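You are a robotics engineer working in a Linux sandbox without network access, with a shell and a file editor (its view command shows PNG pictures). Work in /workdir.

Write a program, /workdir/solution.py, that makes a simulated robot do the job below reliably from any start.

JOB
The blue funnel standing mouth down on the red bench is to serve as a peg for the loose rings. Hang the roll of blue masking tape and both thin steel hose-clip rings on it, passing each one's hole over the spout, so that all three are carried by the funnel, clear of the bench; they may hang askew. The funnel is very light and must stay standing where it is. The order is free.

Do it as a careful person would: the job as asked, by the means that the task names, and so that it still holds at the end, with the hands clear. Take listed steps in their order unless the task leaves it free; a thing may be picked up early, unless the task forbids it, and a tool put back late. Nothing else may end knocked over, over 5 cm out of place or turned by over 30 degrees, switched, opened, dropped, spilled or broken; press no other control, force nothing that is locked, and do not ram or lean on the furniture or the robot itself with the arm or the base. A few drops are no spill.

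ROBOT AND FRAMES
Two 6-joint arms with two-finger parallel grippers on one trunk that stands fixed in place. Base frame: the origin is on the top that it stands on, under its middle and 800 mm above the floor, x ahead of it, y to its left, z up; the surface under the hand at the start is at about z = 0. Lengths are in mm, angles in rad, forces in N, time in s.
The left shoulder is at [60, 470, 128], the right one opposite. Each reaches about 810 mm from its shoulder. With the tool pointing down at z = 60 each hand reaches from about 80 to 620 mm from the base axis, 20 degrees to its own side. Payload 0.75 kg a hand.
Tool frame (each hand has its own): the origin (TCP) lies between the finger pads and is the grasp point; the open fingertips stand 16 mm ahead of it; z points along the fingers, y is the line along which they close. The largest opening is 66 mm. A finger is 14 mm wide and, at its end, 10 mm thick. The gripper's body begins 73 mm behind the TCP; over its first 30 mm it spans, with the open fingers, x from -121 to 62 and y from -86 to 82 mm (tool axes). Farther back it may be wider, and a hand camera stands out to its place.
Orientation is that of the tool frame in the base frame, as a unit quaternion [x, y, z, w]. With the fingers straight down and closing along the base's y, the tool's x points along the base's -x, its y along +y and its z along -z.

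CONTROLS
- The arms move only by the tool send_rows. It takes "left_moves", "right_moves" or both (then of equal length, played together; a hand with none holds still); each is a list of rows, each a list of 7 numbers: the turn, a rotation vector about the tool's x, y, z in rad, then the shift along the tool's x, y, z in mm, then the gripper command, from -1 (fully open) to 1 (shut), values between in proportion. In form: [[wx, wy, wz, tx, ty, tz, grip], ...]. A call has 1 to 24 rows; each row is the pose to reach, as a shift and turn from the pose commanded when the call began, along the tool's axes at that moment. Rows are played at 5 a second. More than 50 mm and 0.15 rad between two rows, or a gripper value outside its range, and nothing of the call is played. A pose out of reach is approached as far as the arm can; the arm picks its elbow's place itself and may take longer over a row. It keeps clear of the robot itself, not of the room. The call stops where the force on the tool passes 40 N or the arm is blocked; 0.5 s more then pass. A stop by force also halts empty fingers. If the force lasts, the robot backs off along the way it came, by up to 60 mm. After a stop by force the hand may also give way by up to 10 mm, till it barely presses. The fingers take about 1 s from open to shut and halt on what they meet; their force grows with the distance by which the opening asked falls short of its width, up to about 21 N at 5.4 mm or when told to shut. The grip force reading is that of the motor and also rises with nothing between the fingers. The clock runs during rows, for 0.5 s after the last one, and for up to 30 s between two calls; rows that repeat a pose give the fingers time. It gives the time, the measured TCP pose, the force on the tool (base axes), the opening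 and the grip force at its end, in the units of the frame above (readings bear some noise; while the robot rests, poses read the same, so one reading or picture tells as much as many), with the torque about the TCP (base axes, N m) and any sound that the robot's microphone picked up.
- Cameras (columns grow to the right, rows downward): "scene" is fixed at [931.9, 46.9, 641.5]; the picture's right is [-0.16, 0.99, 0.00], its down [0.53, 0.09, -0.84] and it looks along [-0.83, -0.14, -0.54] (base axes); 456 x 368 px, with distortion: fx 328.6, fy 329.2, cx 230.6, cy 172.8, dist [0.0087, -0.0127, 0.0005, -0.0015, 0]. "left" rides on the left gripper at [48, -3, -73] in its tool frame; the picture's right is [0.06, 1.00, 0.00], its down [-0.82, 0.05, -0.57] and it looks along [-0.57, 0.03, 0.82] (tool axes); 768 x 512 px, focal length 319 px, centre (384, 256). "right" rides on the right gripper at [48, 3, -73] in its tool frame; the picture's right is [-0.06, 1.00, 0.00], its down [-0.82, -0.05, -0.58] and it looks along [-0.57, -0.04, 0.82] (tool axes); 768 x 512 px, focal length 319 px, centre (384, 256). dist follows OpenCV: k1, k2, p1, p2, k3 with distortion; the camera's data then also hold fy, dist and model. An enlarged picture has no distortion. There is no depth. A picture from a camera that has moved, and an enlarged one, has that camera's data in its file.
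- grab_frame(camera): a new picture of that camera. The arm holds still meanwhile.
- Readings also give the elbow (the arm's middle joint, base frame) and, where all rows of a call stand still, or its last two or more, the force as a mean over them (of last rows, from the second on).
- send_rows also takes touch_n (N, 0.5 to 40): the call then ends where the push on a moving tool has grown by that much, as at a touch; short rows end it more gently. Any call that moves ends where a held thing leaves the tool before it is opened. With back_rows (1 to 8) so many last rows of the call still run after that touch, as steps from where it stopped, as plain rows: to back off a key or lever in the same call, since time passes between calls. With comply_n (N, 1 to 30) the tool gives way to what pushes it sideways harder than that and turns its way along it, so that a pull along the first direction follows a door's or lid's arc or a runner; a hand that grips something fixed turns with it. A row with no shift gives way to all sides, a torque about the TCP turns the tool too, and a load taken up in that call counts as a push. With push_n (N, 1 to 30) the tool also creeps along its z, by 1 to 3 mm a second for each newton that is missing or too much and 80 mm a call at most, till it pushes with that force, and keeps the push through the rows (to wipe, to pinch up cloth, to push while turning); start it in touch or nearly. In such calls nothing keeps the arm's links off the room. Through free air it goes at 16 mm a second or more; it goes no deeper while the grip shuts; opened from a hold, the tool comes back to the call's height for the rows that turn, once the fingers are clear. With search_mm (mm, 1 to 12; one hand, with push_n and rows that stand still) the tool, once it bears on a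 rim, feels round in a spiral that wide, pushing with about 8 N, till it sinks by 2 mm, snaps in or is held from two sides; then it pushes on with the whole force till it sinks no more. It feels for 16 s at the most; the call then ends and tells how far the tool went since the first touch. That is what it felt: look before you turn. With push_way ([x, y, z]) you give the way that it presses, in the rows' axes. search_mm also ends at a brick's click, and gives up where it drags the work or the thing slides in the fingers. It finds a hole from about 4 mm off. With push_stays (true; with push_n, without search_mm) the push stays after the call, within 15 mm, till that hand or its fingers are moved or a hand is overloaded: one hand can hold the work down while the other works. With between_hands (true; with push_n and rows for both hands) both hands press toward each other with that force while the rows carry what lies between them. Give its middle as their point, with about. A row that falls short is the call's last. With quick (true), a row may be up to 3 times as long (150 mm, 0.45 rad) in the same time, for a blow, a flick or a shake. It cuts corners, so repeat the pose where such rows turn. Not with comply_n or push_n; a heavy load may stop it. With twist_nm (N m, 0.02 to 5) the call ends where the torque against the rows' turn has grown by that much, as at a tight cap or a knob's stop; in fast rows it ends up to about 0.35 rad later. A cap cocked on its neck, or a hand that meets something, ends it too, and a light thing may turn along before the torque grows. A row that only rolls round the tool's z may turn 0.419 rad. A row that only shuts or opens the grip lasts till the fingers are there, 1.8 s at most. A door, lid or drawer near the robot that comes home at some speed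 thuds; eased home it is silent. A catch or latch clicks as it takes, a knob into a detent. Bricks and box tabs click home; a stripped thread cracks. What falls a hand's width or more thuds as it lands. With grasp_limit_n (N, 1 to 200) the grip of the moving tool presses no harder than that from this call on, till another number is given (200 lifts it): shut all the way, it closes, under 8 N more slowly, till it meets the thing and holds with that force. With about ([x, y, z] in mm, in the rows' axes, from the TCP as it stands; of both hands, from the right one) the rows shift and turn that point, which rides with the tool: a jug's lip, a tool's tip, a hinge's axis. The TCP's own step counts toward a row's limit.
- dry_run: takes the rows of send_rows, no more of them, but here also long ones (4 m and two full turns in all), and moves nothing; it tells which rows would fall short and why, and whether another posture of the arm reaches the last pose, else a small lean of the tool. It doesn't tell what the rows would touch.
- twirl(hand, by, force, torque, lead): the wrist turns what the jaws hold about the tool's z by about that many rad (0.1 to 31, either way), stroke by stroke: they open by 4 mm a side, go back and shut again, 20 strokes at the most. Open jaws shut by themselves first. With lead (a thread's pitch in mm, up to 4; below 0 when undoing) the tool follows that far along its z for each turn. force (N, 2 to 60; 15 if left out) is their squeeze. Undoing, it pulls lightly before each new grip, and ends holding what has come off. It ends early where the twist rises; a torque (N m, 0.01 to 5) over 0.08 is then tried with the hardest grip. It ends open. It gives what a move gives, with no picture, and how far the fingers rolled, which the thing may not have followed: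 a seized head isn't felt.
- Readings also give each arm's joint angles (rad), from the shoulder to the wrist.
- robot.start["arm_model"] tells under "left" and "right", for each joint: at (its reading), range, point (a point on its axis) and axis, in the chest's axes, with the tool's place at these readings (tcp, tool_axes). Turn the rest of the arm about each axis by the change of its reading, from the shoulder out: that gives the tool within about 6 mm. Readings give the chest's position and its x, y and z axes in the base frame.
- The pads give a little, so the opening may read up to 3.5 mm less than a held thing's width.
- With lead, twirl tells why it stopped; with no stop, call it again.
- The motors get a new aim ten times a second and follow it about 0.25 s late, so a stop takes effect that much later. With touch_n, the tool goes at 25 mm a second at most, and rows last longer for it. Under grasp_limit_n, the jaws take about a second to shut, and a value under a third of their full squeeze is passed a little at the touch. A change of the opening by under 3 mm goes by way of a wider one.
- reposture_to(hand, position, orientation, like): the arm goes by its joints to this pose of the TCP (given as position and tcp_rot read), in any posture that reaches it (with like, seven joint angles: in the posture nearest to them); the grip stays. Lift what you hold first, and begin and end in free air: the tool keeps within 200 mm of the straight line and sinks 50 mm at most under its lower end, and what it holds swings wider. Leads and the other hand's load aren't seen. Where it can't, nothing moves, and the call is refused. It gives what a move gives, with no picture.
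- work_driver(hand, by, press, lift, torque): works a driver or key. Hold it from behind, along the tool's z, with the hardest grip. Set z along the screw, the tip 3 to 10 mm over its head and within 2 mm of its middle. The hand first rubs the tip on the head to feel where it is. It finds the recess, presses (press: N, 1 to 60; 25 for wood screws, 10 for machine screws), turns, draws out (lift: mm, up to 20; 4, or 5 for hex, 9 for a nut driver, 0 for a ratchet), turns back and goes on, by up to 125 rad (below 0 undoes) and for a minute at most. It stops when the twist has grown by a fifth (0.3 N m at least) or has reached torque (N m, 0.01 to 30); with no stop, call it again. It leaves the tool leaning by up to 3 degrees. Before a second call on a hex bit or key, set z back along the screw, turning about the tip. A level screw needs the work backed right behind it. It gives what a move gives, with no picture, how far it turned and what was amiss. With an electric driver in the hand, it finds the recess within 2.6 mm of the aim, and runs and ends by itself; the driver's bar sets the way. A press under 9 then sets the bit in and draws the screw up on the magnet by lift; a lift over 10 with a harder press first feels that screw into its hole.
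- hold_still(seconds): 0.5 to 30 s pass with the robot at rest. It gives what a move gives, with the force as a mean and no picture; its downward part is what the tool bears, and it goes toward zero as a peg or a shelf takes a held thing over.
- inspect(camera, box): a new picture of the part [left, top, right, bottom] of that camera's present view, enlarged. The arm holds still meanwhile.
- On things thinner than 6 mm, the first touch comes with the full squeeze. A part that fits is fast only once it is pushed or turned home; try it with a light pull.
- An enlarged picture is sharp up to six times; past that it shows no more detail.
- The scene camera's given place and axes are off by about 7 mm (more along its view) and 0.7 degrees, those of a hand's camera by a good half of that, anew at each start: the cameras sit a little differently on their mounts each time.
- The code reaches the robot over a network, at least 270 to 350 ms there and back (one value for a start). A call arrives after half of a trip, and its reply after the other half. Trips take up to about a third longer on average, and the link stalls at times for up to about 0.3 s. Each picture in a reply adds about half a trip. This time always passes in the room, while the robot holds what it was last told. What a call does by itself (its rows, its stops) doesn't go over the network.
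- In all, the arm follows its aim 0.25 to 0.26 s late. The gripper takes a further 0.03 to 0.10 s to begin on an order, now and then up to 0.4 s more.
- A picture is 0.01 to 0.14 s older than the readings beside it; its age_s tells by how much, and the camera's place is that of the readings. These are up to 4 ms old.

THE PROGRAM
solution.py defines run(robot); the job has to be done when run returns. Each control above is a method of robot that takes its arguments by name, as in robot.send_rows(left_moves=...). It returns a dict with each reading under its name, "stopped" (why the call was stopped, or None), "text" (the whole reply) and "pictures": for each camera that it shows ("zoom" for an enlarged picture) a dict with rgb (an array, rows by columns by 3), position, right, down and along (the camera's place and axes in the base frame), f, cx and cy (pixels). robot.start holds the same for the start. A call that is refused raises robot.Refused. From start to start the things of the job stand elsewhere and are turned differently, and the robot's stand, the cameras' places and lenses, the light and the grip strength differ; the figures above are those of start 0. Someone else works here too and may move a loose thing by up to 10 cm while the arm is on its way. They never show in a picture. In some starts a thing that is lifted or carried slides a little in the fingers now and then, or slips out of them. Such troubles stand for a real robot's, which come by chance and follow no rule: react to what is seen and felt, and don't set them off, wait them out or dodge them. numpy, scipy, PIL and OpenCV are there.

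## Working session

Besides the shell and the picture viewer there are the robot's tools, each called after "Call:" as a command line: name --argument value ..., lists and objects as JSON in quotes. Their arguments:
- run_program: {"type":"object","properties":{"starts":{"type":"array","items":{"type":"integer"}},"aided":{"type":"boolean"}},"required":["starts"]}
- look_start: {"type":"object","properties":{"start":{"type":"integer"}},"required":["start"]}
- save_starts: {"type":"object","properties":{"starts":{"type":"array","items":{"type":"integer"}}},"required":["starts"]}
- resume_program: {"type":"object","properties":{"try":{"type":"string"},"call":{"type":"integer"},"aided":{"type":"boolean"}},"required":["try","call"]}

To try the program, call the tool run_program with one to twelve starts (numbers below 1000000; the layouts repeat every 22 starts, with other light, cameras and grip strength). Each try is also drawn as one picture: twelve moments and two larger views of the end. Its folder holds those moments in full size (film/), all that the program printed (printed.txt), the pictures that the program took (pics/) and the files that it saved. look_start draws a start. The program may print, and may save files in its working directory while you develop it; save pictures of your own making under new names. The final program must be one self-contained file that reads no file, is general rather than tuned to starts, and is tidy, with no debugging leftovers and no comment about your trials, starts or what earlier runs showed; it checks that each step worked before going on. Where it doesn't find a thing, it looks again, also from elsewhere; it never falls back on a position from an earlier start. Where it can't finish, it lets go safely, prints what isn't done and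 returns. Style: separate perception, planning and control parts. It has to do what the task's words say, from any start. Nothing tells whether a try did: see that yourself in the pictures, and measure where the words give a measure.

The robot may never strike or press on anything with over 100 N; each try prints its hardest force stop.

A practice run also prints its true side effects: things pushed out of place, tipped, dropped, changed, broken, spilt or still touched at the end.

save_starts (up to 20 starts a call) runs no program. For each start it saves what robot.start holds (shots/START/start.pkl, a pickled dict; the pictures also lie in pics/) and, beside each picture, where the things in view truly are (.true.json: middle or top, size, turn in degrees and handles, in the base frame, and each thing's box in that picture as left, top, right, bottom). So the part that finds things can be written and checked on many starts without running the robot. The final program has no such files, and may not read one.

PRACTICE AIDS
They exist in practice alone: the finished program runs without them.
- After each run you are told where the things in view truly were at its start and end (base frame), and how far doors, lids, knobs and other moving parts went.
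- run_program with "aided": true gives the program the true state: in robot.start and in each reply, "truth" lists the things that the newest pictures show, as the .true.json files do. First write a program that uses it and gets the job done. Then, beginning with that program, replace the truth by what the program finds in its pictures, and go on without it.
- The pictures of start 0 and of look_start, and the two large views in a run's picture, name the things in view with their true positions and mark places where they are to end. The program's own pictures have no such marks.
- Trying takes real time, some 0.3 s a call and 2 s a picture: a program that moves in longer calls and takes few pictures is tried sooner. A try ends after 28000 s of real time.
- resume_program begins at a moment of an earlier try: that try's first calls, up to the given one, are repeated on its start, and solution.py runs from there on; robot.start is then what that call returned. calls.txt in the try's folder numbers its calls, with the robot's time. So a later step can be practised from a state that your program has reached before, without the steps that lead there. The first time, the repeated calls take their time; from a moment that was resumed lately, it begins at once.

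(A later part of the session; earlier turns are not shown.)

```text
truly, at the start (base frame, mm): masking tape middle [221.0, 268.0, 13.0], turned -15.0 degrees; funnel middle [207.0, 93.0, 63.0], turned 84.0 degrees; hose clip middle [122.0, -93.0, 6.0], turned 95.0 degrees; hose clip middle [56.0, 226.0, 6.0], turned 29.0 degrees; C-clamp screw middle [278.0, -477.0, 13.0], turned to 0.0 degrees (shut 0.0, open 16920.0); tin of brake grease middle [515.0, -430.0, 15.0], turned -80.0 degrees; pink shop rag middle [404.0, -605.0, 14.0]; caliper guide pin middle [435.0, -329.0, 7.0], turned -99.0 degrees; measuring jug middle [605.0, -525.0, 73.0], turned -20.0 degrees; spray button middle [441.0, 523.0, 214.0], slid to -0.0 (shut 0.0, open 3.0); blue C-clamp middle [307.0, -318.0, 13.0], turned -88.0 degrees; black worn brake pad middle [195.0, -480.0, 5.0], turned -97.0 degrees; brake fluid bottle middle [650.0, -385.0, 112.0], turned -82.0 degrees; old dirty brake caliper right sleeve middle [285.0, 379.0, 35.0], slid to 0.0 (shut 0.0, open 58.0); old dirty brake caliper piston middle [263.0, 429.0, 37.0], slid to 8.4 (shut 0.0, open 16.0); old dirty brake caliper bleed screw middle [333.0, 402.0, 39.0], turned to 0.0 degrees (shut 0.0, open 90.0)
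truly, at the end (base frame, mm): masking tape middle [205.0, 83.0, 46.0], turned -63.0 degrees; funnel middle [211.0, 91.0, 63.0], turned 84.0 degrees; hose clip middle [205.0, 85.0, 74.0], turned 82.0 degrees; hose clip middle [210.0, 73.0, 66.0], turned 3.0 degrees; spray button middle [441.0, 523.0, 214.0], slid to -0.0 (shut 0.0, open 3.0); brake cleaner can middle [441.0, 523.0, 103.0], turned -160.0 degrees; old dirty brake caliper piston middle [263.0, 429.0, 37.0], slid to 8.4 (shut 0.0, open 16.0); old dirty brake caliper middle [264.0, 429.0, 36.0], turned -94.0 degrees; clean new outer brake pad middle [442.0, 407.0, 41.0], turned -110.0 degrees; C-clamp foot middle [274.0, -371.0, 13.0], slid to 0.0 (shut 0.0, open 118.0); blue C-clamp middle [307.0, -318.0, 13.0], turned -88.0 degrees; clean new inner brake pad middle [486.0, 391.0, 41.0], turned -110.0 degrees; C-clamp screw middle [278.0, -477.0, 13.0], turned to 0.0 degrees (shut 0.0, open 16920.0); caliper guide pin middle [435.0, -329.0, 7.0], turned -99.0 degrees; red charger clamp middle [643.0, 352.0, 235.0], turned 25.0 degrees; grey-brown brake caliper middle [504.0, 384.0, 36.0], turned -110.0 degrees
truly, parts that move: C-clamp screw turns from 0 (shut) to 16920 (open) degrees: 0 at the start, 0 to 0 on the way, 0 at the end; spray button slides from 0 (shut) to 3 (open) mm: -0 at the start, -0 to -0 on the way, -0 at the end; old dirty brake caliper right sleeve slides from 0 (shut) to 58 (open) mm: 0 at the start, 0 to 0 on the way, 0 at the end; old dirty brake caliper piston slides from 0 (shut) to 16 (open) mm: 8.4 at the start, 8.4 to 8.4 on the way, 8.4 at the end; old dirty brake caliper bleed screw turns from 0 (shut) to 90 (open) degrees: 0 at the start, 0 to 0 on the way, 0 at the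 end; old dirty brake caliper left sleeve slides from 0 (shut) to 58 (open) mm: 0 at the start, 0 to 0 on the way, 0 at the end; C-clamp foot slides from 0 (shut) to 118 (open) mm: 0 at the start, 0 to 0 on the way, 0 at the end; old rusty brake caliper left sleeve slides from 0 (shut) to 58 (open) mm: 0 at the start, 0 to 0 on the way, 0 at the end
Trying again: stopped in row 8 (right hand): the held thing left the tool.
Done: roll of tape, 1 of 1 seen hanging on the funnel.
Done: hose clip, 2 of 2 seen hanging on the funnel.

start 131: the program ran to its end; ended at 782 s after 251 calls; force stops 0; side effects: none; picture: runs/051_start131/film.png
truly, at the start (base frame, mm): masking tape middle [271.0, 427.0, 13.0], turned -164.0 degrees; funnel middle [206.0, 249.0, 63.0], turned 33.0 degrees; hose clip middle [24.0, 163.0, 6.0], turned 140.0 degrees; hose clip middle [60.0, 370.0, 6.0], turned -73.0 degrees; pink shop rag middle [404.0, -405.0, 14.0]; wire brush middle [305.0, -515.0, 20.0], turned -86.0 degrees; parts scale tare button middle [489.0, -555.0, 19.0], slid to -0.0 (shut 0.0, open 2.0); grease brush middle [410.0, -610.0, 5.0], turned -82.0 degrees; parts scale middle [575.0, -500.0, 9.0], turned -90.0 degrees; vernier gauge middle [207.0, -501.0, 3.0], turned -87.0 degrees; vernier slider middle [213.0, -455.0, 4.0], slid to 30.0 (shut 0.0, open 150.0); measuring jug middle [605.0, -325.0, 73.0], turned -20.0 degrees; old dirty brake caliper right sleeve middle [285.0, 579.0, 35.0], slid to 0.0 (shut 0.0, open 58.0); C-clamp screw middle [278.0, -277.0, 13.0], turned to 0.0 degrees (shut 0.0, open 16920.0); old dirty brake caliper bleed screw middle [333.0, 602.0, 39.0], turned to 0.0 degrees (shut 0.0, open 90.0); old dirty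 brake caliper piston middle [263.0, 629.0, 37.0], slid to 8.4 (shut 0.0, open 16.0)
truly, at the end (base frame, mm): masking tape middle [198.0, 246.0, 46.0], turned -145.0 degrees; funnel middle [204.0, 247.0, 63.0], turned 34.0 degrees; hose clip middle [189.0, 249.0, 65.0], turned -127.0 degrees; pink shop rag middle [404.0, -405.0, 14.0]; C-clamp screw middle [278.0, -277.0, 13.0], turned to 0.0 degrees (shut 0.0, open 16920.0); wire brush middle [305.0, -515.0, 20.0], turned -86.0 degrees; vernier slider middle [213.0, -455.0, 4.0], slid to 30.0 (shut 0.0, open 150.0); vernier gauge middle [207.0, -501.0, 3.0], turned -87.0 degrees; black charger clamp middle [497.0, 446.0, 12.0], turned 56.0 degrees; old dirty brake caliper bleed screw middle [333.0, 602.0, 39.0], turned to 0.0 degrees (shut 0.0, open 90.0); black worn brake pad middle [195.0, -280.0, 5.0], turned -97.0 degrees; red clamp lead middle [489.0, 384.0, -9.0]; black clamp lever middle [520.0, 429.0, 12.0], turned to -0.0 degrees (shut 0.0, open 24.0); grey-brown brake caliper right sleeve middle [511.0, 529.0, 35.0], slid to 0.0 (shut 0.0, open 58.0); red charger clamp middle [643.0, 552.0, 235.0], turned 25.0 degrees; clean new outer brake pad middle [442.0, 607.0, 41.0], turned -110.0 degrees
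truly, parts that move: parts scale tare button slides from 0 (shut) to 2 (open) mm: -0 at the start, -0 to -0 on the way, -0 at the end; vernier slider slides from 0 (shut) to 150 (open) mm: 30 at the start, 30 to 30 on the way, 30 at the end; old dirty brake caliper right sleeve slides from 0 (shut) to 58 (open) mm: 0 at the start, 0 to 0 on the way, 0 at the end; C-clamp screw turns from 0 (shut) to 16920 (open) degrees: 0 at the start, 0 to 0 on the way, 0 at the end; old dirty brake caliper bleed screw turns from 0 (shut) to 90 (open) degrees: 0 at the start, 0 to 0 on the way, 0 at the end; old dirty brake caliper piston slides from 0 (shut) to 16 (open) mm: 8.4 at the start, 8.4 to 8.4 on the way, 8.4 at the end; old rusty brake caliper piston slides from 0 (shut) to 16 (open) mm: 8.4 at the start, 8.4 to 8.4 on the way, 8.4 at the end; old rusty brake caliper left sleeve slides from 0 (shut) to 58 (open) mm: 0 at the start, 0 to 0 on the way, 0 at the end
Trying again: the hose clip is not where it was.
Trying again: the roll of tape is not where it was.
Done: roll of tape, 1 of 1 seen hanging on the funnel.
Not done: hose clip, 1 of 2 seen hanging on the funnel.
```

```bash
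cd /workdir/runs/051_start131/pics; ls | grep png | head -40 | tr '\n' ' '; echo; cd ../../051_start129/pics;  ls | grep png | tr '\n' ' ' | sed 's/.png//g; s/_zoom/z/g; s/_left/L/g; s/_right/R/g'
```

```text
000_left.png 000_right.png 000_scene.png 002_left.png 003_zoom.png 006_left.png 007_zoom.png 009_zoom.png 012_left.png 015_left.png 018_left.png 021_left.png 025_left.png 026_zoom.png 030_zoom.png 033_zoom.png 037_left.png 040_left.png 043_left.png 046_left.png 049_left.png 052_left.png 055_left.png 058_left.png 059_zoom.png 062_left.png 063_zoom.png 066_left.png 067_zoom.png 068_zoom.png 070_zoom.png 073_left.png 074_zoom.png 076_left.png 077_zoom.png 080_left.png 084_right.png 086_right.png 089_right.png 091_right.png 
000L 000R 000_scene 002L 005L 006z 009L 012L 015L 018L 022L 023z 028z 031z 033z 035z 039z 044L 048z 055z 064z 068R 071R 073R 074z 077R 078z 081R 082z 084R 085z 089R 090z 095z 097z 099z 102z 105z 110R 113z 122z 126z 129z 132z 136L 137z 141z 143z 145z 147z 151z 154L 157z 162z 169z 170L 172L 173z 176L 178L 179z 181L 184L 185z 187L 189L 193L 194z 197L 199L 200z 203L 205L 206z 208L 211L 213L 215L 219L 220z 223L 225L 226z 228L 231L 232z 234L 236L 237z 239L 242L 245L 246z 249L 251L 252z 255L 257L 258z 260L 262L 265L 267L 270L 271z 274L 277L 278z 280L 281z 283L 284z 286L 288L 289z 292L 294L 297L 298z 301L 304L 305z 307L 309L 310z 312L 314L 315z 318L 320L 323L 324z 327L 329L 330z 333L 334z 336L 337z 339L 341L 343L 345L 349L 350z 353L 354z 356L 358L 360L 361z 364L 366L 367z 370L 371z 374L 376L 377z 379L 382L 384L 386L 388L 390L 393L 394z 397L 399L 400z 403L 405L 406z 408L 410L 412L 414L 417L 418z 421L 424L 426L 428L 429z 431L 433L 434z 436L 438L 441L 442z 445L 448L 449z 451L 453L 454z 456L 458L 460L 462L 465L 466z 469L 471L 472z 475L 477L 478z 480L 482L 483z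 485L 487L 490L 491z 494L 496L 497z 500L 502L 503z 505L 507L 508z 510L 512L 515L 516z 519L 522L 523z 525L 527L 528z 530L 532L 533z 535L 537L 540L 541z 544L 545z 548L 549z 551L 553L 554z 556L 558L 560L 562L 565L 566z 569L 571L 574L 575z 577L 578z 580L 582L 584L 586L 589L 590z 593L 595L 596z 598L 601L 602z 604L 606L 608L 610L 613L 614z 
```

```bash
cd /workdir; md5sum solution.py; ls runs | tail -14; cat dev/picmont.py; echo; cat runs/051_start131/printed.txt; ls runs/051_start131/pics | grep png | tr '\n' ' '
```

```text
2461a95139293ff400b786e959ce7193  solution.py
050_start118
050_start119
050_start120
051_start121
051_start122
051_start123
051_start124
051_start125
051_start126
051_start127
051_start128
051_start129
051_start130
051_start131
import sys, cv2, numpy as np, glob
cols=int(sys.argv[1]); ims=[]
for n in sys.argv[2:]:
    f=glob.glob('%03d_*.png'%int(n))[0]; im=cv2.resize(cv2.imread(f),(600,400)); cv2.putText(im,f,(5,20),0,0.7,(0,255,255),2); ims.append(im)
while len(ims)%cols: ims.append(np.zeros_like(ims[0]))
cv2.imwrite('/workdir/m0.png',np.vstack([np.hstack(ims[i:i+cols]) for i in range(0,len(ims),cols)]))

Trying again: the hose clip is not where it was.
Trying again: the roll of tape is not where it was.
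Done: roll of tape, 1 of 1 seen hanging on the funnel.
Not done: hose clip, 1 of 2 seen hanging on the funnel.
000_left.png 000_right.png 000_scene.png 002_left.png 003_zoom.png 006_left.png 007_zoom.png 009_zoom.png 012_left.png 015_left.png 018_left.png 021_left.png 025_left.png 026_zoom.png 030_zoom.png 033_zoom.png 037_left.png 040_left.png 043_left.png 046_left.png 049_left.png 052_left.png 055_left.png 058_left.png 059_zoom.png 062_left.png 063_zoom.png 066_left.png 067_zoom.png 068_zoom.png 070_zoom.png 073_left.png 074_zoom.png 076_left.png 077_zoom.png 080_left.png 084_right.png 086_right.png 089_right.png 091_right.png 094_right.png 096_right.png 099_right.png 101_right.png 102_zoom.png 104_zoom.png 105_zoom.png 106_zoom.png 107_zoom.png 110_right.png 111_zoom.png 112_zoom.png 113_zoom.png 114_zoom.png 117_right.png 118_zoom.png 119_zoom.png 120_zoom.png 123_right.png 125_right.png 126_zoom.png 131_left.png 132_zoom.png 136_zoom.png 141_left.png 144_left.png 145_zoom.png 149_zoom.png 152_zoom.png 154_zoom.png 156_zoom.png 159_zoom.png 162_left.png 166_zoom.png 170_zoom.png 178_zoom.png 181_left.png 182_zoom.png 186_zoom.png 188_zoom.png 190_zoom.png 192_zoom.png 196_zoom.png 200_left.png 203_zoom.png 208_zoom.png 214_zoom.png 215_left.png 218_left.png 220_left.png 222_left.png 225_left.png 227_left.png 229_left.png 231_left.png 232_zoom.png 235_left.png 237_left.png 238_zoom.png 239_zoom.png 240_zoom.png 242_left.png 243_zoom.png 246_left.png 248_left.png 251_right.png 252_zoom.png 255_right.png 257_right.png 259_right.png 261_right.png 264_right.png 266_right.png 268_right.png 269_zoom.png 270_zoom.png 271_zoom.png 272_zoom.png 273_zoom.png 275_right.png 277_zoom.png 278_zoom.png 279_zoom.png 281_right.png 282_zoom.png 283_zoom.png 285_right.png 288_right.png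 291_zoom.png 293_zoom.png 297_zoom.png 
```

```bash
cd /workdir; cat runs/051_start129/printed.txt; ls runs/051_start129/pics | grep png | tr '\n' ' ' | cut -c1-2500; ls runs/051_start129; wc -l dev/parts/*.py
```

```text
Trying again: stopped in row 8 (right hand): the held thing left the tool.
Trying again: the hose clip is not where it was.
Trying again: the hose clip is not where it was.
Trying again: the hose clip is not where it was.
Trying again: the hose clip is not where it was.
Trying again: the hose clip is not where it was.
Trying again: the hose clip is not where it was.
Trying again: the hose clip is not where it was.
Trying again: the hose clip is not where it was.
Trying again: the hose clip is not where it was.
Trying again: the hose clip is not where it was.
Trying again: the hose clip is not where it was.
Trying again: the hose clip is not where it was.
Trying again: the hose clip is not where it was.
Trying again: the hose clip is not where it was.
Trying again: the hose clip is not where it was.
Trying again: the hose clip is not where it was.
Trying again: the hose clip is not where it was.
Trying again: the hose clip is not where it was.
Done: roll of tape, 1 of 1 seen hanging on the funnel.
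Not done: hose clip, 1 of 2 seen hanging on the funnel.
000_left.png 000_right.png 000_scene.png 002_left.png 005_left.png 006_zoom.png 009_left.png 012_left.png 015_left.png 018_left.png 022_left.png 023_zoom.png 028_zoom.png 031_zoom.png 033_zoom.png 035_zoom.png 039_zoom.png 044_left.png 048_zoom.png 055_zoom.png 064_zoom.png 068_right.png 071_right.png 073_right.png 074_zoom.png 077_right.png 078_zoom.png 081_right.png 082_zoom.png 084_right.png 085_zoom.png 089_right.png 090_zoom.png 095_zoom.png 097_zoom.png 099_zoom.png 102_zoom.png 105_zoom.png 110_right.png 113_zoom.png 122_zoom.png 126_zoom.png 129_zoom.png 132_zoom.png 136_left.png 137_zoom.png 141_zoom.png 143_zoom.png 145_zoom.png 147_zoom.png 151_zoom.png 154_left.png 157_zoom.png 162_zoom.png 169_zoom.png 170_left.png 172_left.png 173_zoom.png 176_left.png 178_left.png 179_zoom.png 181_left.png 184_left.png 185_zoom.png 187_left.png 189_left.png 193_left.png 194_zoom.png 197_left.png 199_left.png 200_zoom.png 203_left.png 205_left.png 206_zoom.png 208_left.png 211_left.png 213_left.png 215_left.png 219_left.png 220_zoom.png 223_left.png 225_left.png 226_zoom.png 228_left.png 231_left.png 232_zoom.png 234_left.png 236_left.png 237_zoom.png 239_left.png 242_left.png 245_left.png 246_zoom.png 249_left.png 251_left.png 252_zoom.png 255_left.png 257_left.png 258_zoom.png 260_left.png 262_left.png 265_left.png 267_left.png 270_left.png 271_zoom.png 274_left.png 277_left.png 278_zoom.png 280_left.png 281_zoom.png 283_left.png 284_zoom.png 286_left.png 288_left.png 289_zoom.png 292_left.png 294_left.png 297_left.png 298_zoom.png 301_left.png 304_left.png 305_zoom.png 307_left.png 309_left.png 310_zoom.png 312_left.png 314_left.png 315_zoom.png 318_left.png 320_left.png 323_left.png 324_zoom.png 327_left.png 329_left.png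 330_zoom.png 333_left.png 334_zoom.png 336_left.png 337_zoom.png 339_left.png 341_left.png 343_left.png 345_left.png 349_left.png 350_zoom.png 353_left.png 354_zoom.png 356_left.png 358_left.png 360_left.png 361_zoom.png 364_left.png 366_left.png 367_zoom.png 370_left.png 371_zoom.png 374_left.png 376_left.png 377_zoom.png 379_left.png 382_left.png 384_left.png 386_left.png 388_left.png 390_left.png 393_left.png 394_zoom.png 397_left.png 399_left.png 400_zoom.png 403_left.png 405_left.png 406_zoom.png 408_left.png 410_left.png 412_left.png 414_left.png 417_left.png 418_zoom.png 421_left.png 424_left.png 426_left.png 428_left.png 429_zoom.png 431_left.png 433_left.png 434_zoom.png 436_left.png 438_left.png 441_left.png 442_zoom.png 445_lef
calls.txt
film
film.png
pics
printed.txt
solution.py
  111 dev/parts/10_basics.py
  424 dev/parts/20_perception.py
  191 dev/parts/25_finding.py
  413 dev/parts/30_planning.py
  181 dev/parts/40_control.py
  505 dev/parts/50_job.py
 1825 total
```

```bash
cd /workdir/runs/051_start129/pics; python3 /workdir/dev/picmont.py 3 89 97 105 110 113 122 172 173 179 184 185 194
```

```text
(no output)
```

View /workdir/m0.png

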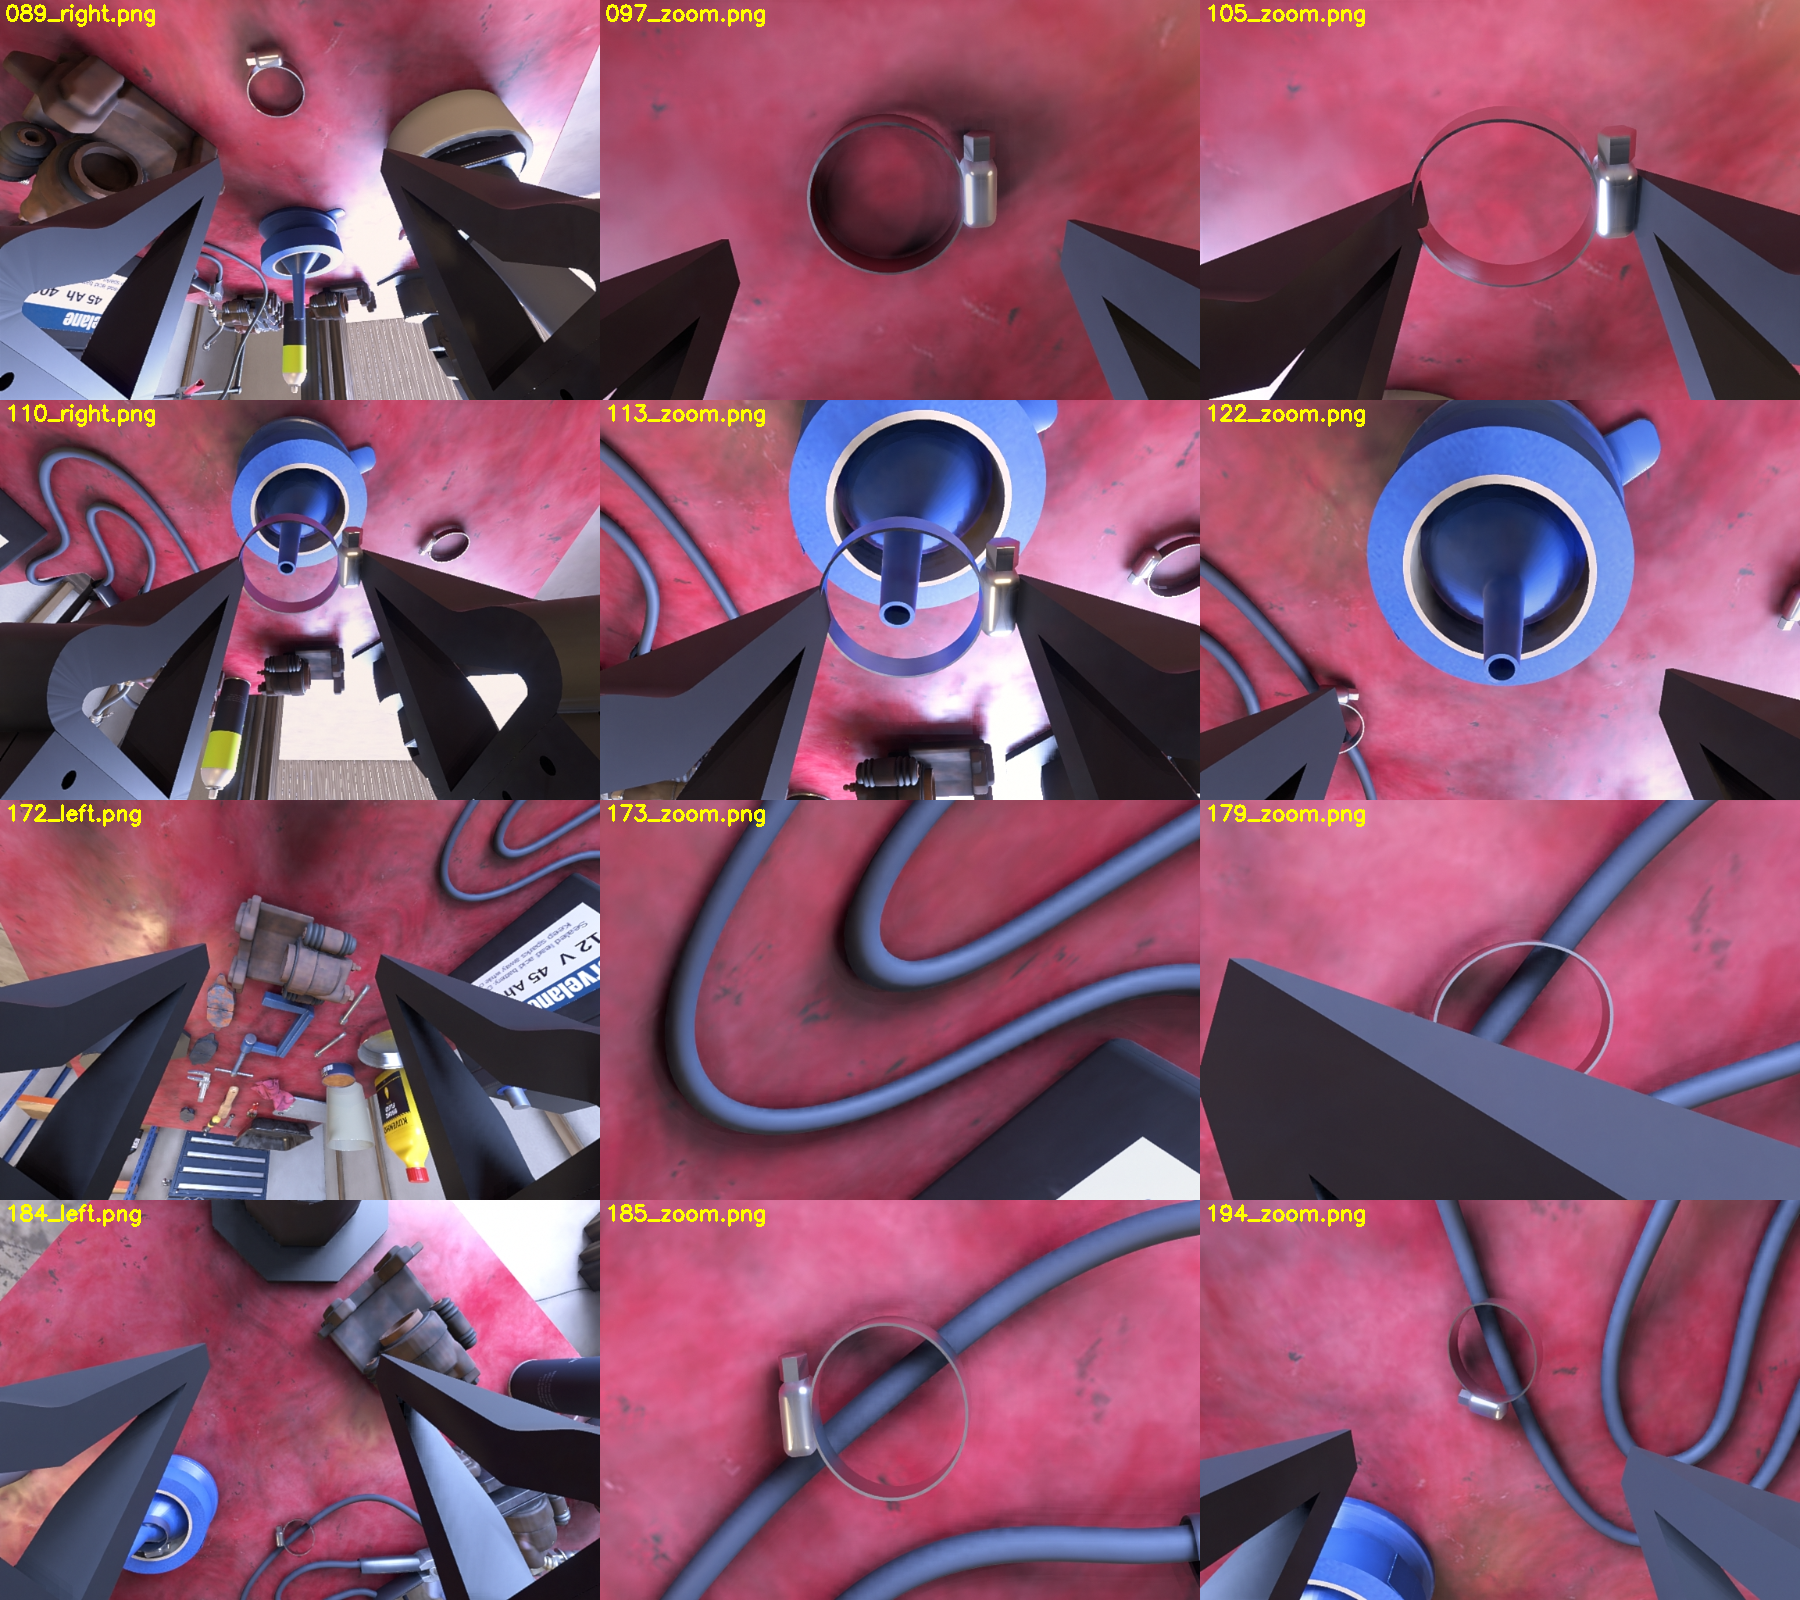

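```bash
cd /workdir/runs/051_start131/pics; python3 /workdir/dev/picmont.py 3 21 25 26 30 33 37 40 43 46 49 52 55
```

```text
(no output)
```

View /workdir/m0.png

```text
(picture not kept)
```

```bash
cd /workdir/dev; cat parts/10_basics.py parts/25_finding.py
```

```text
"""Hangs a roll of tape and two hose clips on the spout of an upturned funnel.

The file has five parts: geometry, perception, planning, control and the job.
Lengths are in mm and angles in rad, in the base frame unless said otherwise.
"""
import re
from copy import copy
from dataclasses import dataclass, replace
from functools import partial
from itertools import product
from operator import attrgetter, itemgetter
from typing import Callable

import cv2
import numpy as np
from scipy.optimize import least_squares
from scipy.spatial.transform import Rotation

# =============================================================================
# Geometry
# =============================================================================

UP = np.array([0.0, 0.0, 1.0])
FLAT = np.array([1.0, 1.0, 0.0])
TOOL_DOWN = np.diag([-1.0, 1.0, -1.0])
MAX_OPENING = 66.0
FINGERTIP = 16.0                     # how far the fingertips stand ahead of the TCP

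# Round things are given as (radius, height) profiles, from the foot up.
FUNNEL = ((57.5, 0.0), (57.5, 6.0), (8.3, 71.5), (6.0, 125.0))
SPOUT_TOP = 125.0
SPOUT_BORE = 4.4
TAPE_OUTER, TAPE_CORE, TAPE_INNER, TAPE_HEIGHT = 56.0, 40.8, 38.0, 25.0
CLIP_RADIUS, CLIP_HEIGHT = 20.4, 9.0     # of the band; the radius is that of its top edge's middle
HOUSING_RADIUS, HOUSING_BULGE = 25.0, 10.0   # of the screw housing's middle; how far it stands out


def unit(vector):
    return vector / np.linalg.norm(vector, axis=-1, keepdims=True)


def turn(rotvec):
    return Rotation.from_rotvec(rotvec).as_matrix()


def rotvec_of(matrix):
    return Rotation.from_matrix(matrix).as_rotvec()


def wrap(angle):
    return (angle + np.pi) % (2 * np.pi) - np.pi


def heading(angle):
    """Level unit vector(s) at this angle from the base's x."""
    return np.stack([np.cos(angle), np.sin(angle), np.zeros_like(angle)], -1)


def bearing(vector):
    return float(np.arctan2(vector[1], vector[0]))


def level_distance(a, b):
    return float(np.hypot(a[0] - b[0], a[1] - b[1]))


def angle_between(a, b):
    return float(np.arccos(np.clip(unit(a) @ unit(b), -1.0, 1.0)))


def turn_between(a, b):
    """The smallest rotation that takes direction a to direction b."""
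    normal = np.cross(a, b)
    size = np.linalg.norm(normal)
    return turn(normal / size * np.arctan2(size, a @ b)) if size > 1e-9 else np.eye(3)


def seat_height(radius):
    """The height at which a level ring with a hole of this radius rests on the funnel."""
    return float(np.interp(radius, [FUNNEL[2][0], FUNNEL[1][0]], [FUNNEL[2][1], FUNNEL[1][1]]))


@dataclass(frozen=True)
class Pose:
    """A place and an orientation; the columns of axes are the frame's x, y and z."""
    place: np.ndarray
    axes: np.ndarray

    def to_base(self, points):
        return self.place + np.asarray(points) @ self.axes.T

    def to_local(self, points):
        return (np.asarray(points) - self.place) @ self.axes

    def shifted(self, shift):
        return Pose(self.place + shift, self.axes)

    def __matmul__(self, other):
        return Pose(self.to_base(other.place), self.axes @ other.axes)

    def inverse(self):
        return Pose(-self.place @ self.axes, self.axes.T)


def upright(place):
    return Pose(np.asarray(place, float), np.eye(3))


def tool_axes(yaw, pitch=0.0, roll=0.0):
    """Fingers down with the camera facing along yaw; a positive pitch swings them that way."""
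    return turn([0, 0, yaw]) @ turn([0, -pitch, 0]) @ turn([roll, 0, 0]) @ TOOL_DOWN


# ---- the things themselves --------------------------------------------------

def best_of(sightings, least=0.0):
    sightings = [sighting for sighting in sightings if sighting.support >= least]
    return max(sightings, key=attrgetter("support"), default=None)


def lies_on_bench(sighting):
    return abs(sighting.place[2]) < 30 and not sighting.tilted


def find_blue(view, pattern, outlines_from, middle, half_width):
    fits = [fit_outlines(view, outlines_from, upright(place), (12, 6, 3, 1.5, 1), (30, 30, 10), 0.06)
            for place in blue_candidates(view, pattern, middle, half_width)]
    return [fit for fit in fits if lies_on_bench(fit)]


def find_funnel(view, middle, half_width):
    return best_of(find_blue(view, FUNNEL_PATTERN, funnel_outlines, middle, half_width), 0.55)


def find_tapes(view, middle, half_width):
    return [tape for tape in find_blue(view, TAPE_PATTERN, tape_outlines, middle, half_width) if tape.support > 0.3]


def find_clips(view, middle, half_width):
    clips = []
    for place in clip_candidates(view, middle, half_width):
        top = place + CLIP_HEIGHT * UP
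        guesses = (upright(place + depth * unit(top - view.camera.place)) for depth in (0, -12, 12))
        fits = [fit_outlines(view, clip_outlines, guess, (3, 2, 1, 1), (30, 30, 12), 0.06) for guess in guesses]
        clip = best_of(filter(lies_on_bench, fits), 0.3)
        if clip:
            clip.housing = find_housing(view, clip.pose)
            clips.append(clip)
    return clips


def find_housing(view, clip):
    """The way from a clip's middle to its screw housing: the pale lump outside the band."""
    ways = heading(full_turn(72))
    points = (HOUSING_RADIUS + np.arange(-2, 3))[:, None, None] * ways + CLIP_HEIGHT * UP
    red = view.sample("red", view.project(clip.to_base(points)))
    pale = np.nan_to_num(np.clip(1 - red / max(np.median(np.nan_to_num(red)), 0.1), 0, 1)).mean(0)
    pale = sum(np.roll(pale, shift) for shift in range(-5, 6)) / 11
    return clip.axes @ ways[pale.argmax()] if pale.max() > 0.25 else None


def small_lumps(view, middle, half_width, step=1.5):
    """Places at the height of middle where something about as long as a clip has bare bench all round."""
    grid = plane_grid(middle, half_width + 45, step) + middle[2] * UP
    covered = (np.nan_to_num(view.sample("bare", view.project(grid))) < 0.5).astype(np.uint8)
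    covered = cv2.morphologyEx(covered, cv2.MORPH_OPEN, np.ones((2, 2)))
    covered = cv2.morphologyEx(covered, cv2.MORPH_CLOSE, np.ones((5, 5)))
    circles = map(cv2.minEnclosingCircle, cv2.findContours(covered, cv2.RETR_LIST, cv2.CHAIN_APPROX_NONE)[0])
    return [grid[int(row), int(column)] for (column, row), radius in circles if 16 < radius * step < 38]


def fit_standing_clip(view, place):
    """The clip on its edge that fits best with its middle near this place. Its support
    is how much more of the bench is hidden where its band should be than round about."""
    frame, band = Pose(place, turn([np.pi / 2, 0, 0])), circle(CLIP_RADIUS, CLIP_HEIGHT / 2, full_turn(36))[0]
    turns = np.array(list(product(np.linspace(-0.1, np.pi + 0.1, 22), (-0.1, 0.1))))
    shifts = plane_grid(np.zeros(2), 12, 3.0).reshape(-1, 3) @ frame.axes @ Rotation.from_euler("YX", turns).as_matrix()
    states = np.hstack([np.vstack(shifts) - CLIP_HEIGHT / 2 * UP, np.repeat(turns, shifts.shape[1], 0)])

    def penalty(others):
        places, axes = posed_rings(frame, others)
        bare = view.sample("bare", view.project(places[:, None] + band @ axes.swapaxes(1, 2)))
        return 0.3 * np.nan_to_num(bare, nan=0.5).mean(1)

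    clip = fit_circles(view, CLIP_CIRCLES, frame, states, penalty, coarse=True).pose
    away = distance_from(view, ring_facets(view, clip, [CLIP_RADIUS], CLIP_HEIGHT)) / view.scale_at(place)
    around, within = ((view.channels["bare"] * zone).sum() / max((view.channels["free"] * zone).sum(), 1)
                      for zone in ((away > 2.5) & (away < 14), away == 0))
    return Sighting(clip, around - within)


def find_standing_clips(view, middle, half_width):
    mark_bare(view)
    middle = middle * FLAT + np.clip(middle[2], 15, 35) * UP
    clips = (fit_standing_clip(view, place) for place in [middle, *small_lumps(view, middle, half_width)])
    return [clip for clip in clips if clip.support > 0.55]


def bore_likeness(view, funnel):
    """From 0 to 1: how clearly the spout's bore is blue, and darker than its rim all round."""
    rings = [circle(share * SPOUT_BORE, SPOUT_TOP, full_turn(24))[0] for share in (0.3, 0.6, 1.18)]
    light, blue = (np.nan_to_num(view.sample(name, view.project(funnel.to_base(rings)))) for name in ("light", "blue"))
    contrast = np.percentile(light[2], 20) - np.percentile(light[:2], 40)
    return float(np.clip(contrast / 0.9, 0, 1) * (np.median(blue[:2]) > 0.15))


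def find_spout(view, expected, half_width):
    """The middle of the spout's tip: a dark blue disc in a lighter rim."""
    step = 0.4
    grid = plane_grid(expected, half_width + 8, step) + expected[2] * UP
    light, blue = (view.sample(name, view.project(grid)) for name in ("light", "blue"))
    bore, known = annulus_mean(light, 0, 0.7 * SPOUT_BORE / step)
    rim = annulus_mean(light, 1.05 * SPOUT_BORE / step, 1.3 * SPOUT_BORE / step)[0]
    blueness = np.clip(annulus_mean(blue, 0, 1.3 * SPOUT_BORE / step)[0] / 0.3, 0, 1)
    score = np.where(known > 0.6, (rim - bore) * blueness, 0.0)
    fits = [fit_outlines(view, spout_outlines, upright(place - SPOUT_TOP * UP), reaches, (20, 20, 10), 0.004, 0.2)
            for place, reaches in product(peaks(score, grid, 0.2, 6, 4), ((1.5, 0.8, 0.4), (0.5, 0.3)))]
    spout = best_of((Sighting(fit.pose, fit.support * bore_likeness(view, fit.pose)) for fit in fits), 0.4)
    return spout.pose.to_base(SPOUT_TOP * UP) if spout else None


def find_held(view, circles, pinch, last):
    """A ring in the fingers, which may have slid or swung since its last pose. The frame pinch lies
    on the ring's axis, level with the pads; the fingers close along its y and point down its z.
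    Round things below it can look alike, so a pose far from the last must fit clearly better."""
    height, before = circles[0][1], state_of(pinch, last)
    anywhere = np.array(list(product(np.linspace(-11, 11, 15), np.linspace(-6, 6, 5),
                                     np.linspace(-height - 6, 2 - height / 2, 5), np.linspace(-1.2, 1.2, 25), [0.0])))
    nearby = before + np.array(list(product(*(np.linspace(-1, 1, n) for n in (5, 3, 5, 3, 3))))) * [6, 3, 6, 0.2, 0.06]

    def penalty(states):
        return 0.03 * np.minimum(np.linalg.norm((states - before) / [5, 5, 5, 0.4, 0.2], axis=1), 2)

    return best_of((fit_circles(view, circles, pinch, states, penalty) for states in (nearby, anywhere)), 0.09)


def find_hung(view, outlines_from, foot, hole, heights, most):
    """The rings that hang round the funnel, with their feet at about these heights. Each ring's
    outline is hidden before the next is looked for."""
    leans, rings = [*(0.2 * heading(full_turn(5))), *(0.55 * heading(full_turn(8)))], []
    guesses = [Pose(foot + height * UP + 0.7 * hole * lean, turn_between(UP, unit(UP + lean)))
               for height, lean in product(heights, leans)]
    reaches = np.array([0.2, 0.1, 0.05, 0.04]) * hole
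    while len(rings) < most:
        fits = (fit_outlines(view, outlines_from, guess, reaches, 8, 0.2) for guess in guesses)
        ring = best_of((fit for fit in fits if level_distance(fit.place, foot) < 0.8 * hole
                        and abs(fit.place[2] - np.mean(heights)) < 22), 0.3 if rings else 0.36)
        if ring is None:
            break
        rings.append(ring)
        view.hide_line(ring.pose.to_base(outlines_from(ring.pose.to_local(view.camera.place))[-1].points), 0.6)
    return rings


def mark_bare(view):
    """Adds a channel for what shows the red bench, the worn patches that fade out of it, or a blue thing."""
    colours = cv2.GaussianBlur(view.colours, (0, 0), 1.5)
    red, green, blue = cv2.split(colours)
    painted = (red - green) / (red + green + 20) > 0.19
    slope = np.hypot(*(cv2.Sobel(np.log(colours + 15), -1, *order) for order in ((1, 0), (0, 1)))).max(2) / 8
    faded = (slope < 0.035) & ((red - blue) / (red + blue + 30) > 0.04)
    smooth = cv2.morphologyEx((painted | faded).astype(np.uint8), cv2.MORPH_OPEN, np.ones((5, 5), np.uint8))
    regions = cv2.connectedComponents(smooth, connectivity=4)[1]
    share = np.bincount(regions.ravel(), painted.ravel()) / np.maximum(np.bincount(regions.ravel()), 1)
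    bare = painted | (smooth > 0) & (share[regions] > 0.3) | (view.channels["blue"] > 0.3)
    view.channels["bare"] = bare.astype(np.float32)


class ClutterMap:
    """Where, at a few heights, something other than the job's things may stand on the bench."""
    STEP, HALF_WIDTH, MIDDLE = 4.0, 720.0, np.array([200.0, 0.0, 0.0])
    LEVELS = np.array([0.0, 25.0, 50.0])

    def __init__(self):
        self.grid = plane_grid(self.MIDDLE, self.HALF_WIDTH, self.STEP)
        self.weight = np.full((len(self.LEVELS), *self.grid.shape[:2]), 1e-3)
        self.covered = 0.7 * self.weight

    def add(self, view):
        """Near and steep views count the most."""
        mark_bare(view)
        bare = np.array([view.sample("bare", view.project(self.grid + level * UP)) for level in self.LEVELS])
        rays = view.camera.place - self.grid
        weight = np.where(np.isfinite(bare), (300 * rays[..., 2] / (rays ** 2).sum(-1)) ** 4, 0.0)
        self.covered += weight * np.nan_to_num(1 - bare)
        self.weight += weight

    def gaps(self, own_place, own_radius):
        """A function that gives the level distance of points from the clutter. What lies within
        own_radius of own_place is left out, and thin things count only on the bench itself."""
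        covered = (self.covered > 0.55 * self.weight) & (
            np.linalg.norm((self.grid - own_place) * FLAT, axis=-1) > own_radius)
        masks = [cv2.morphologyEx(mask.astype(np.uint8), cv2.MORPH_OPEN, np.ones((5, 5) if level else (2, 2), np.uint8))
                 for mask, level in zip(covered, self.LEVELS)]
        maps = np.array([cv2.distanceTransform(1 - mask, cv2.DIST_L2, 5) for mask in masks]) * self.STEP

        def look_up(points):
            cells = np.round((points - self.grid[0, 0])[:, :2] / self.STEP).astype(int)
            columns, rows = np.clip(cells, 0, len(self.grid) - 1).T
            return maps[np.abs(points[:, 2:] - self.LEVELS).argmin(1), rows, columns]

        return look_up
```

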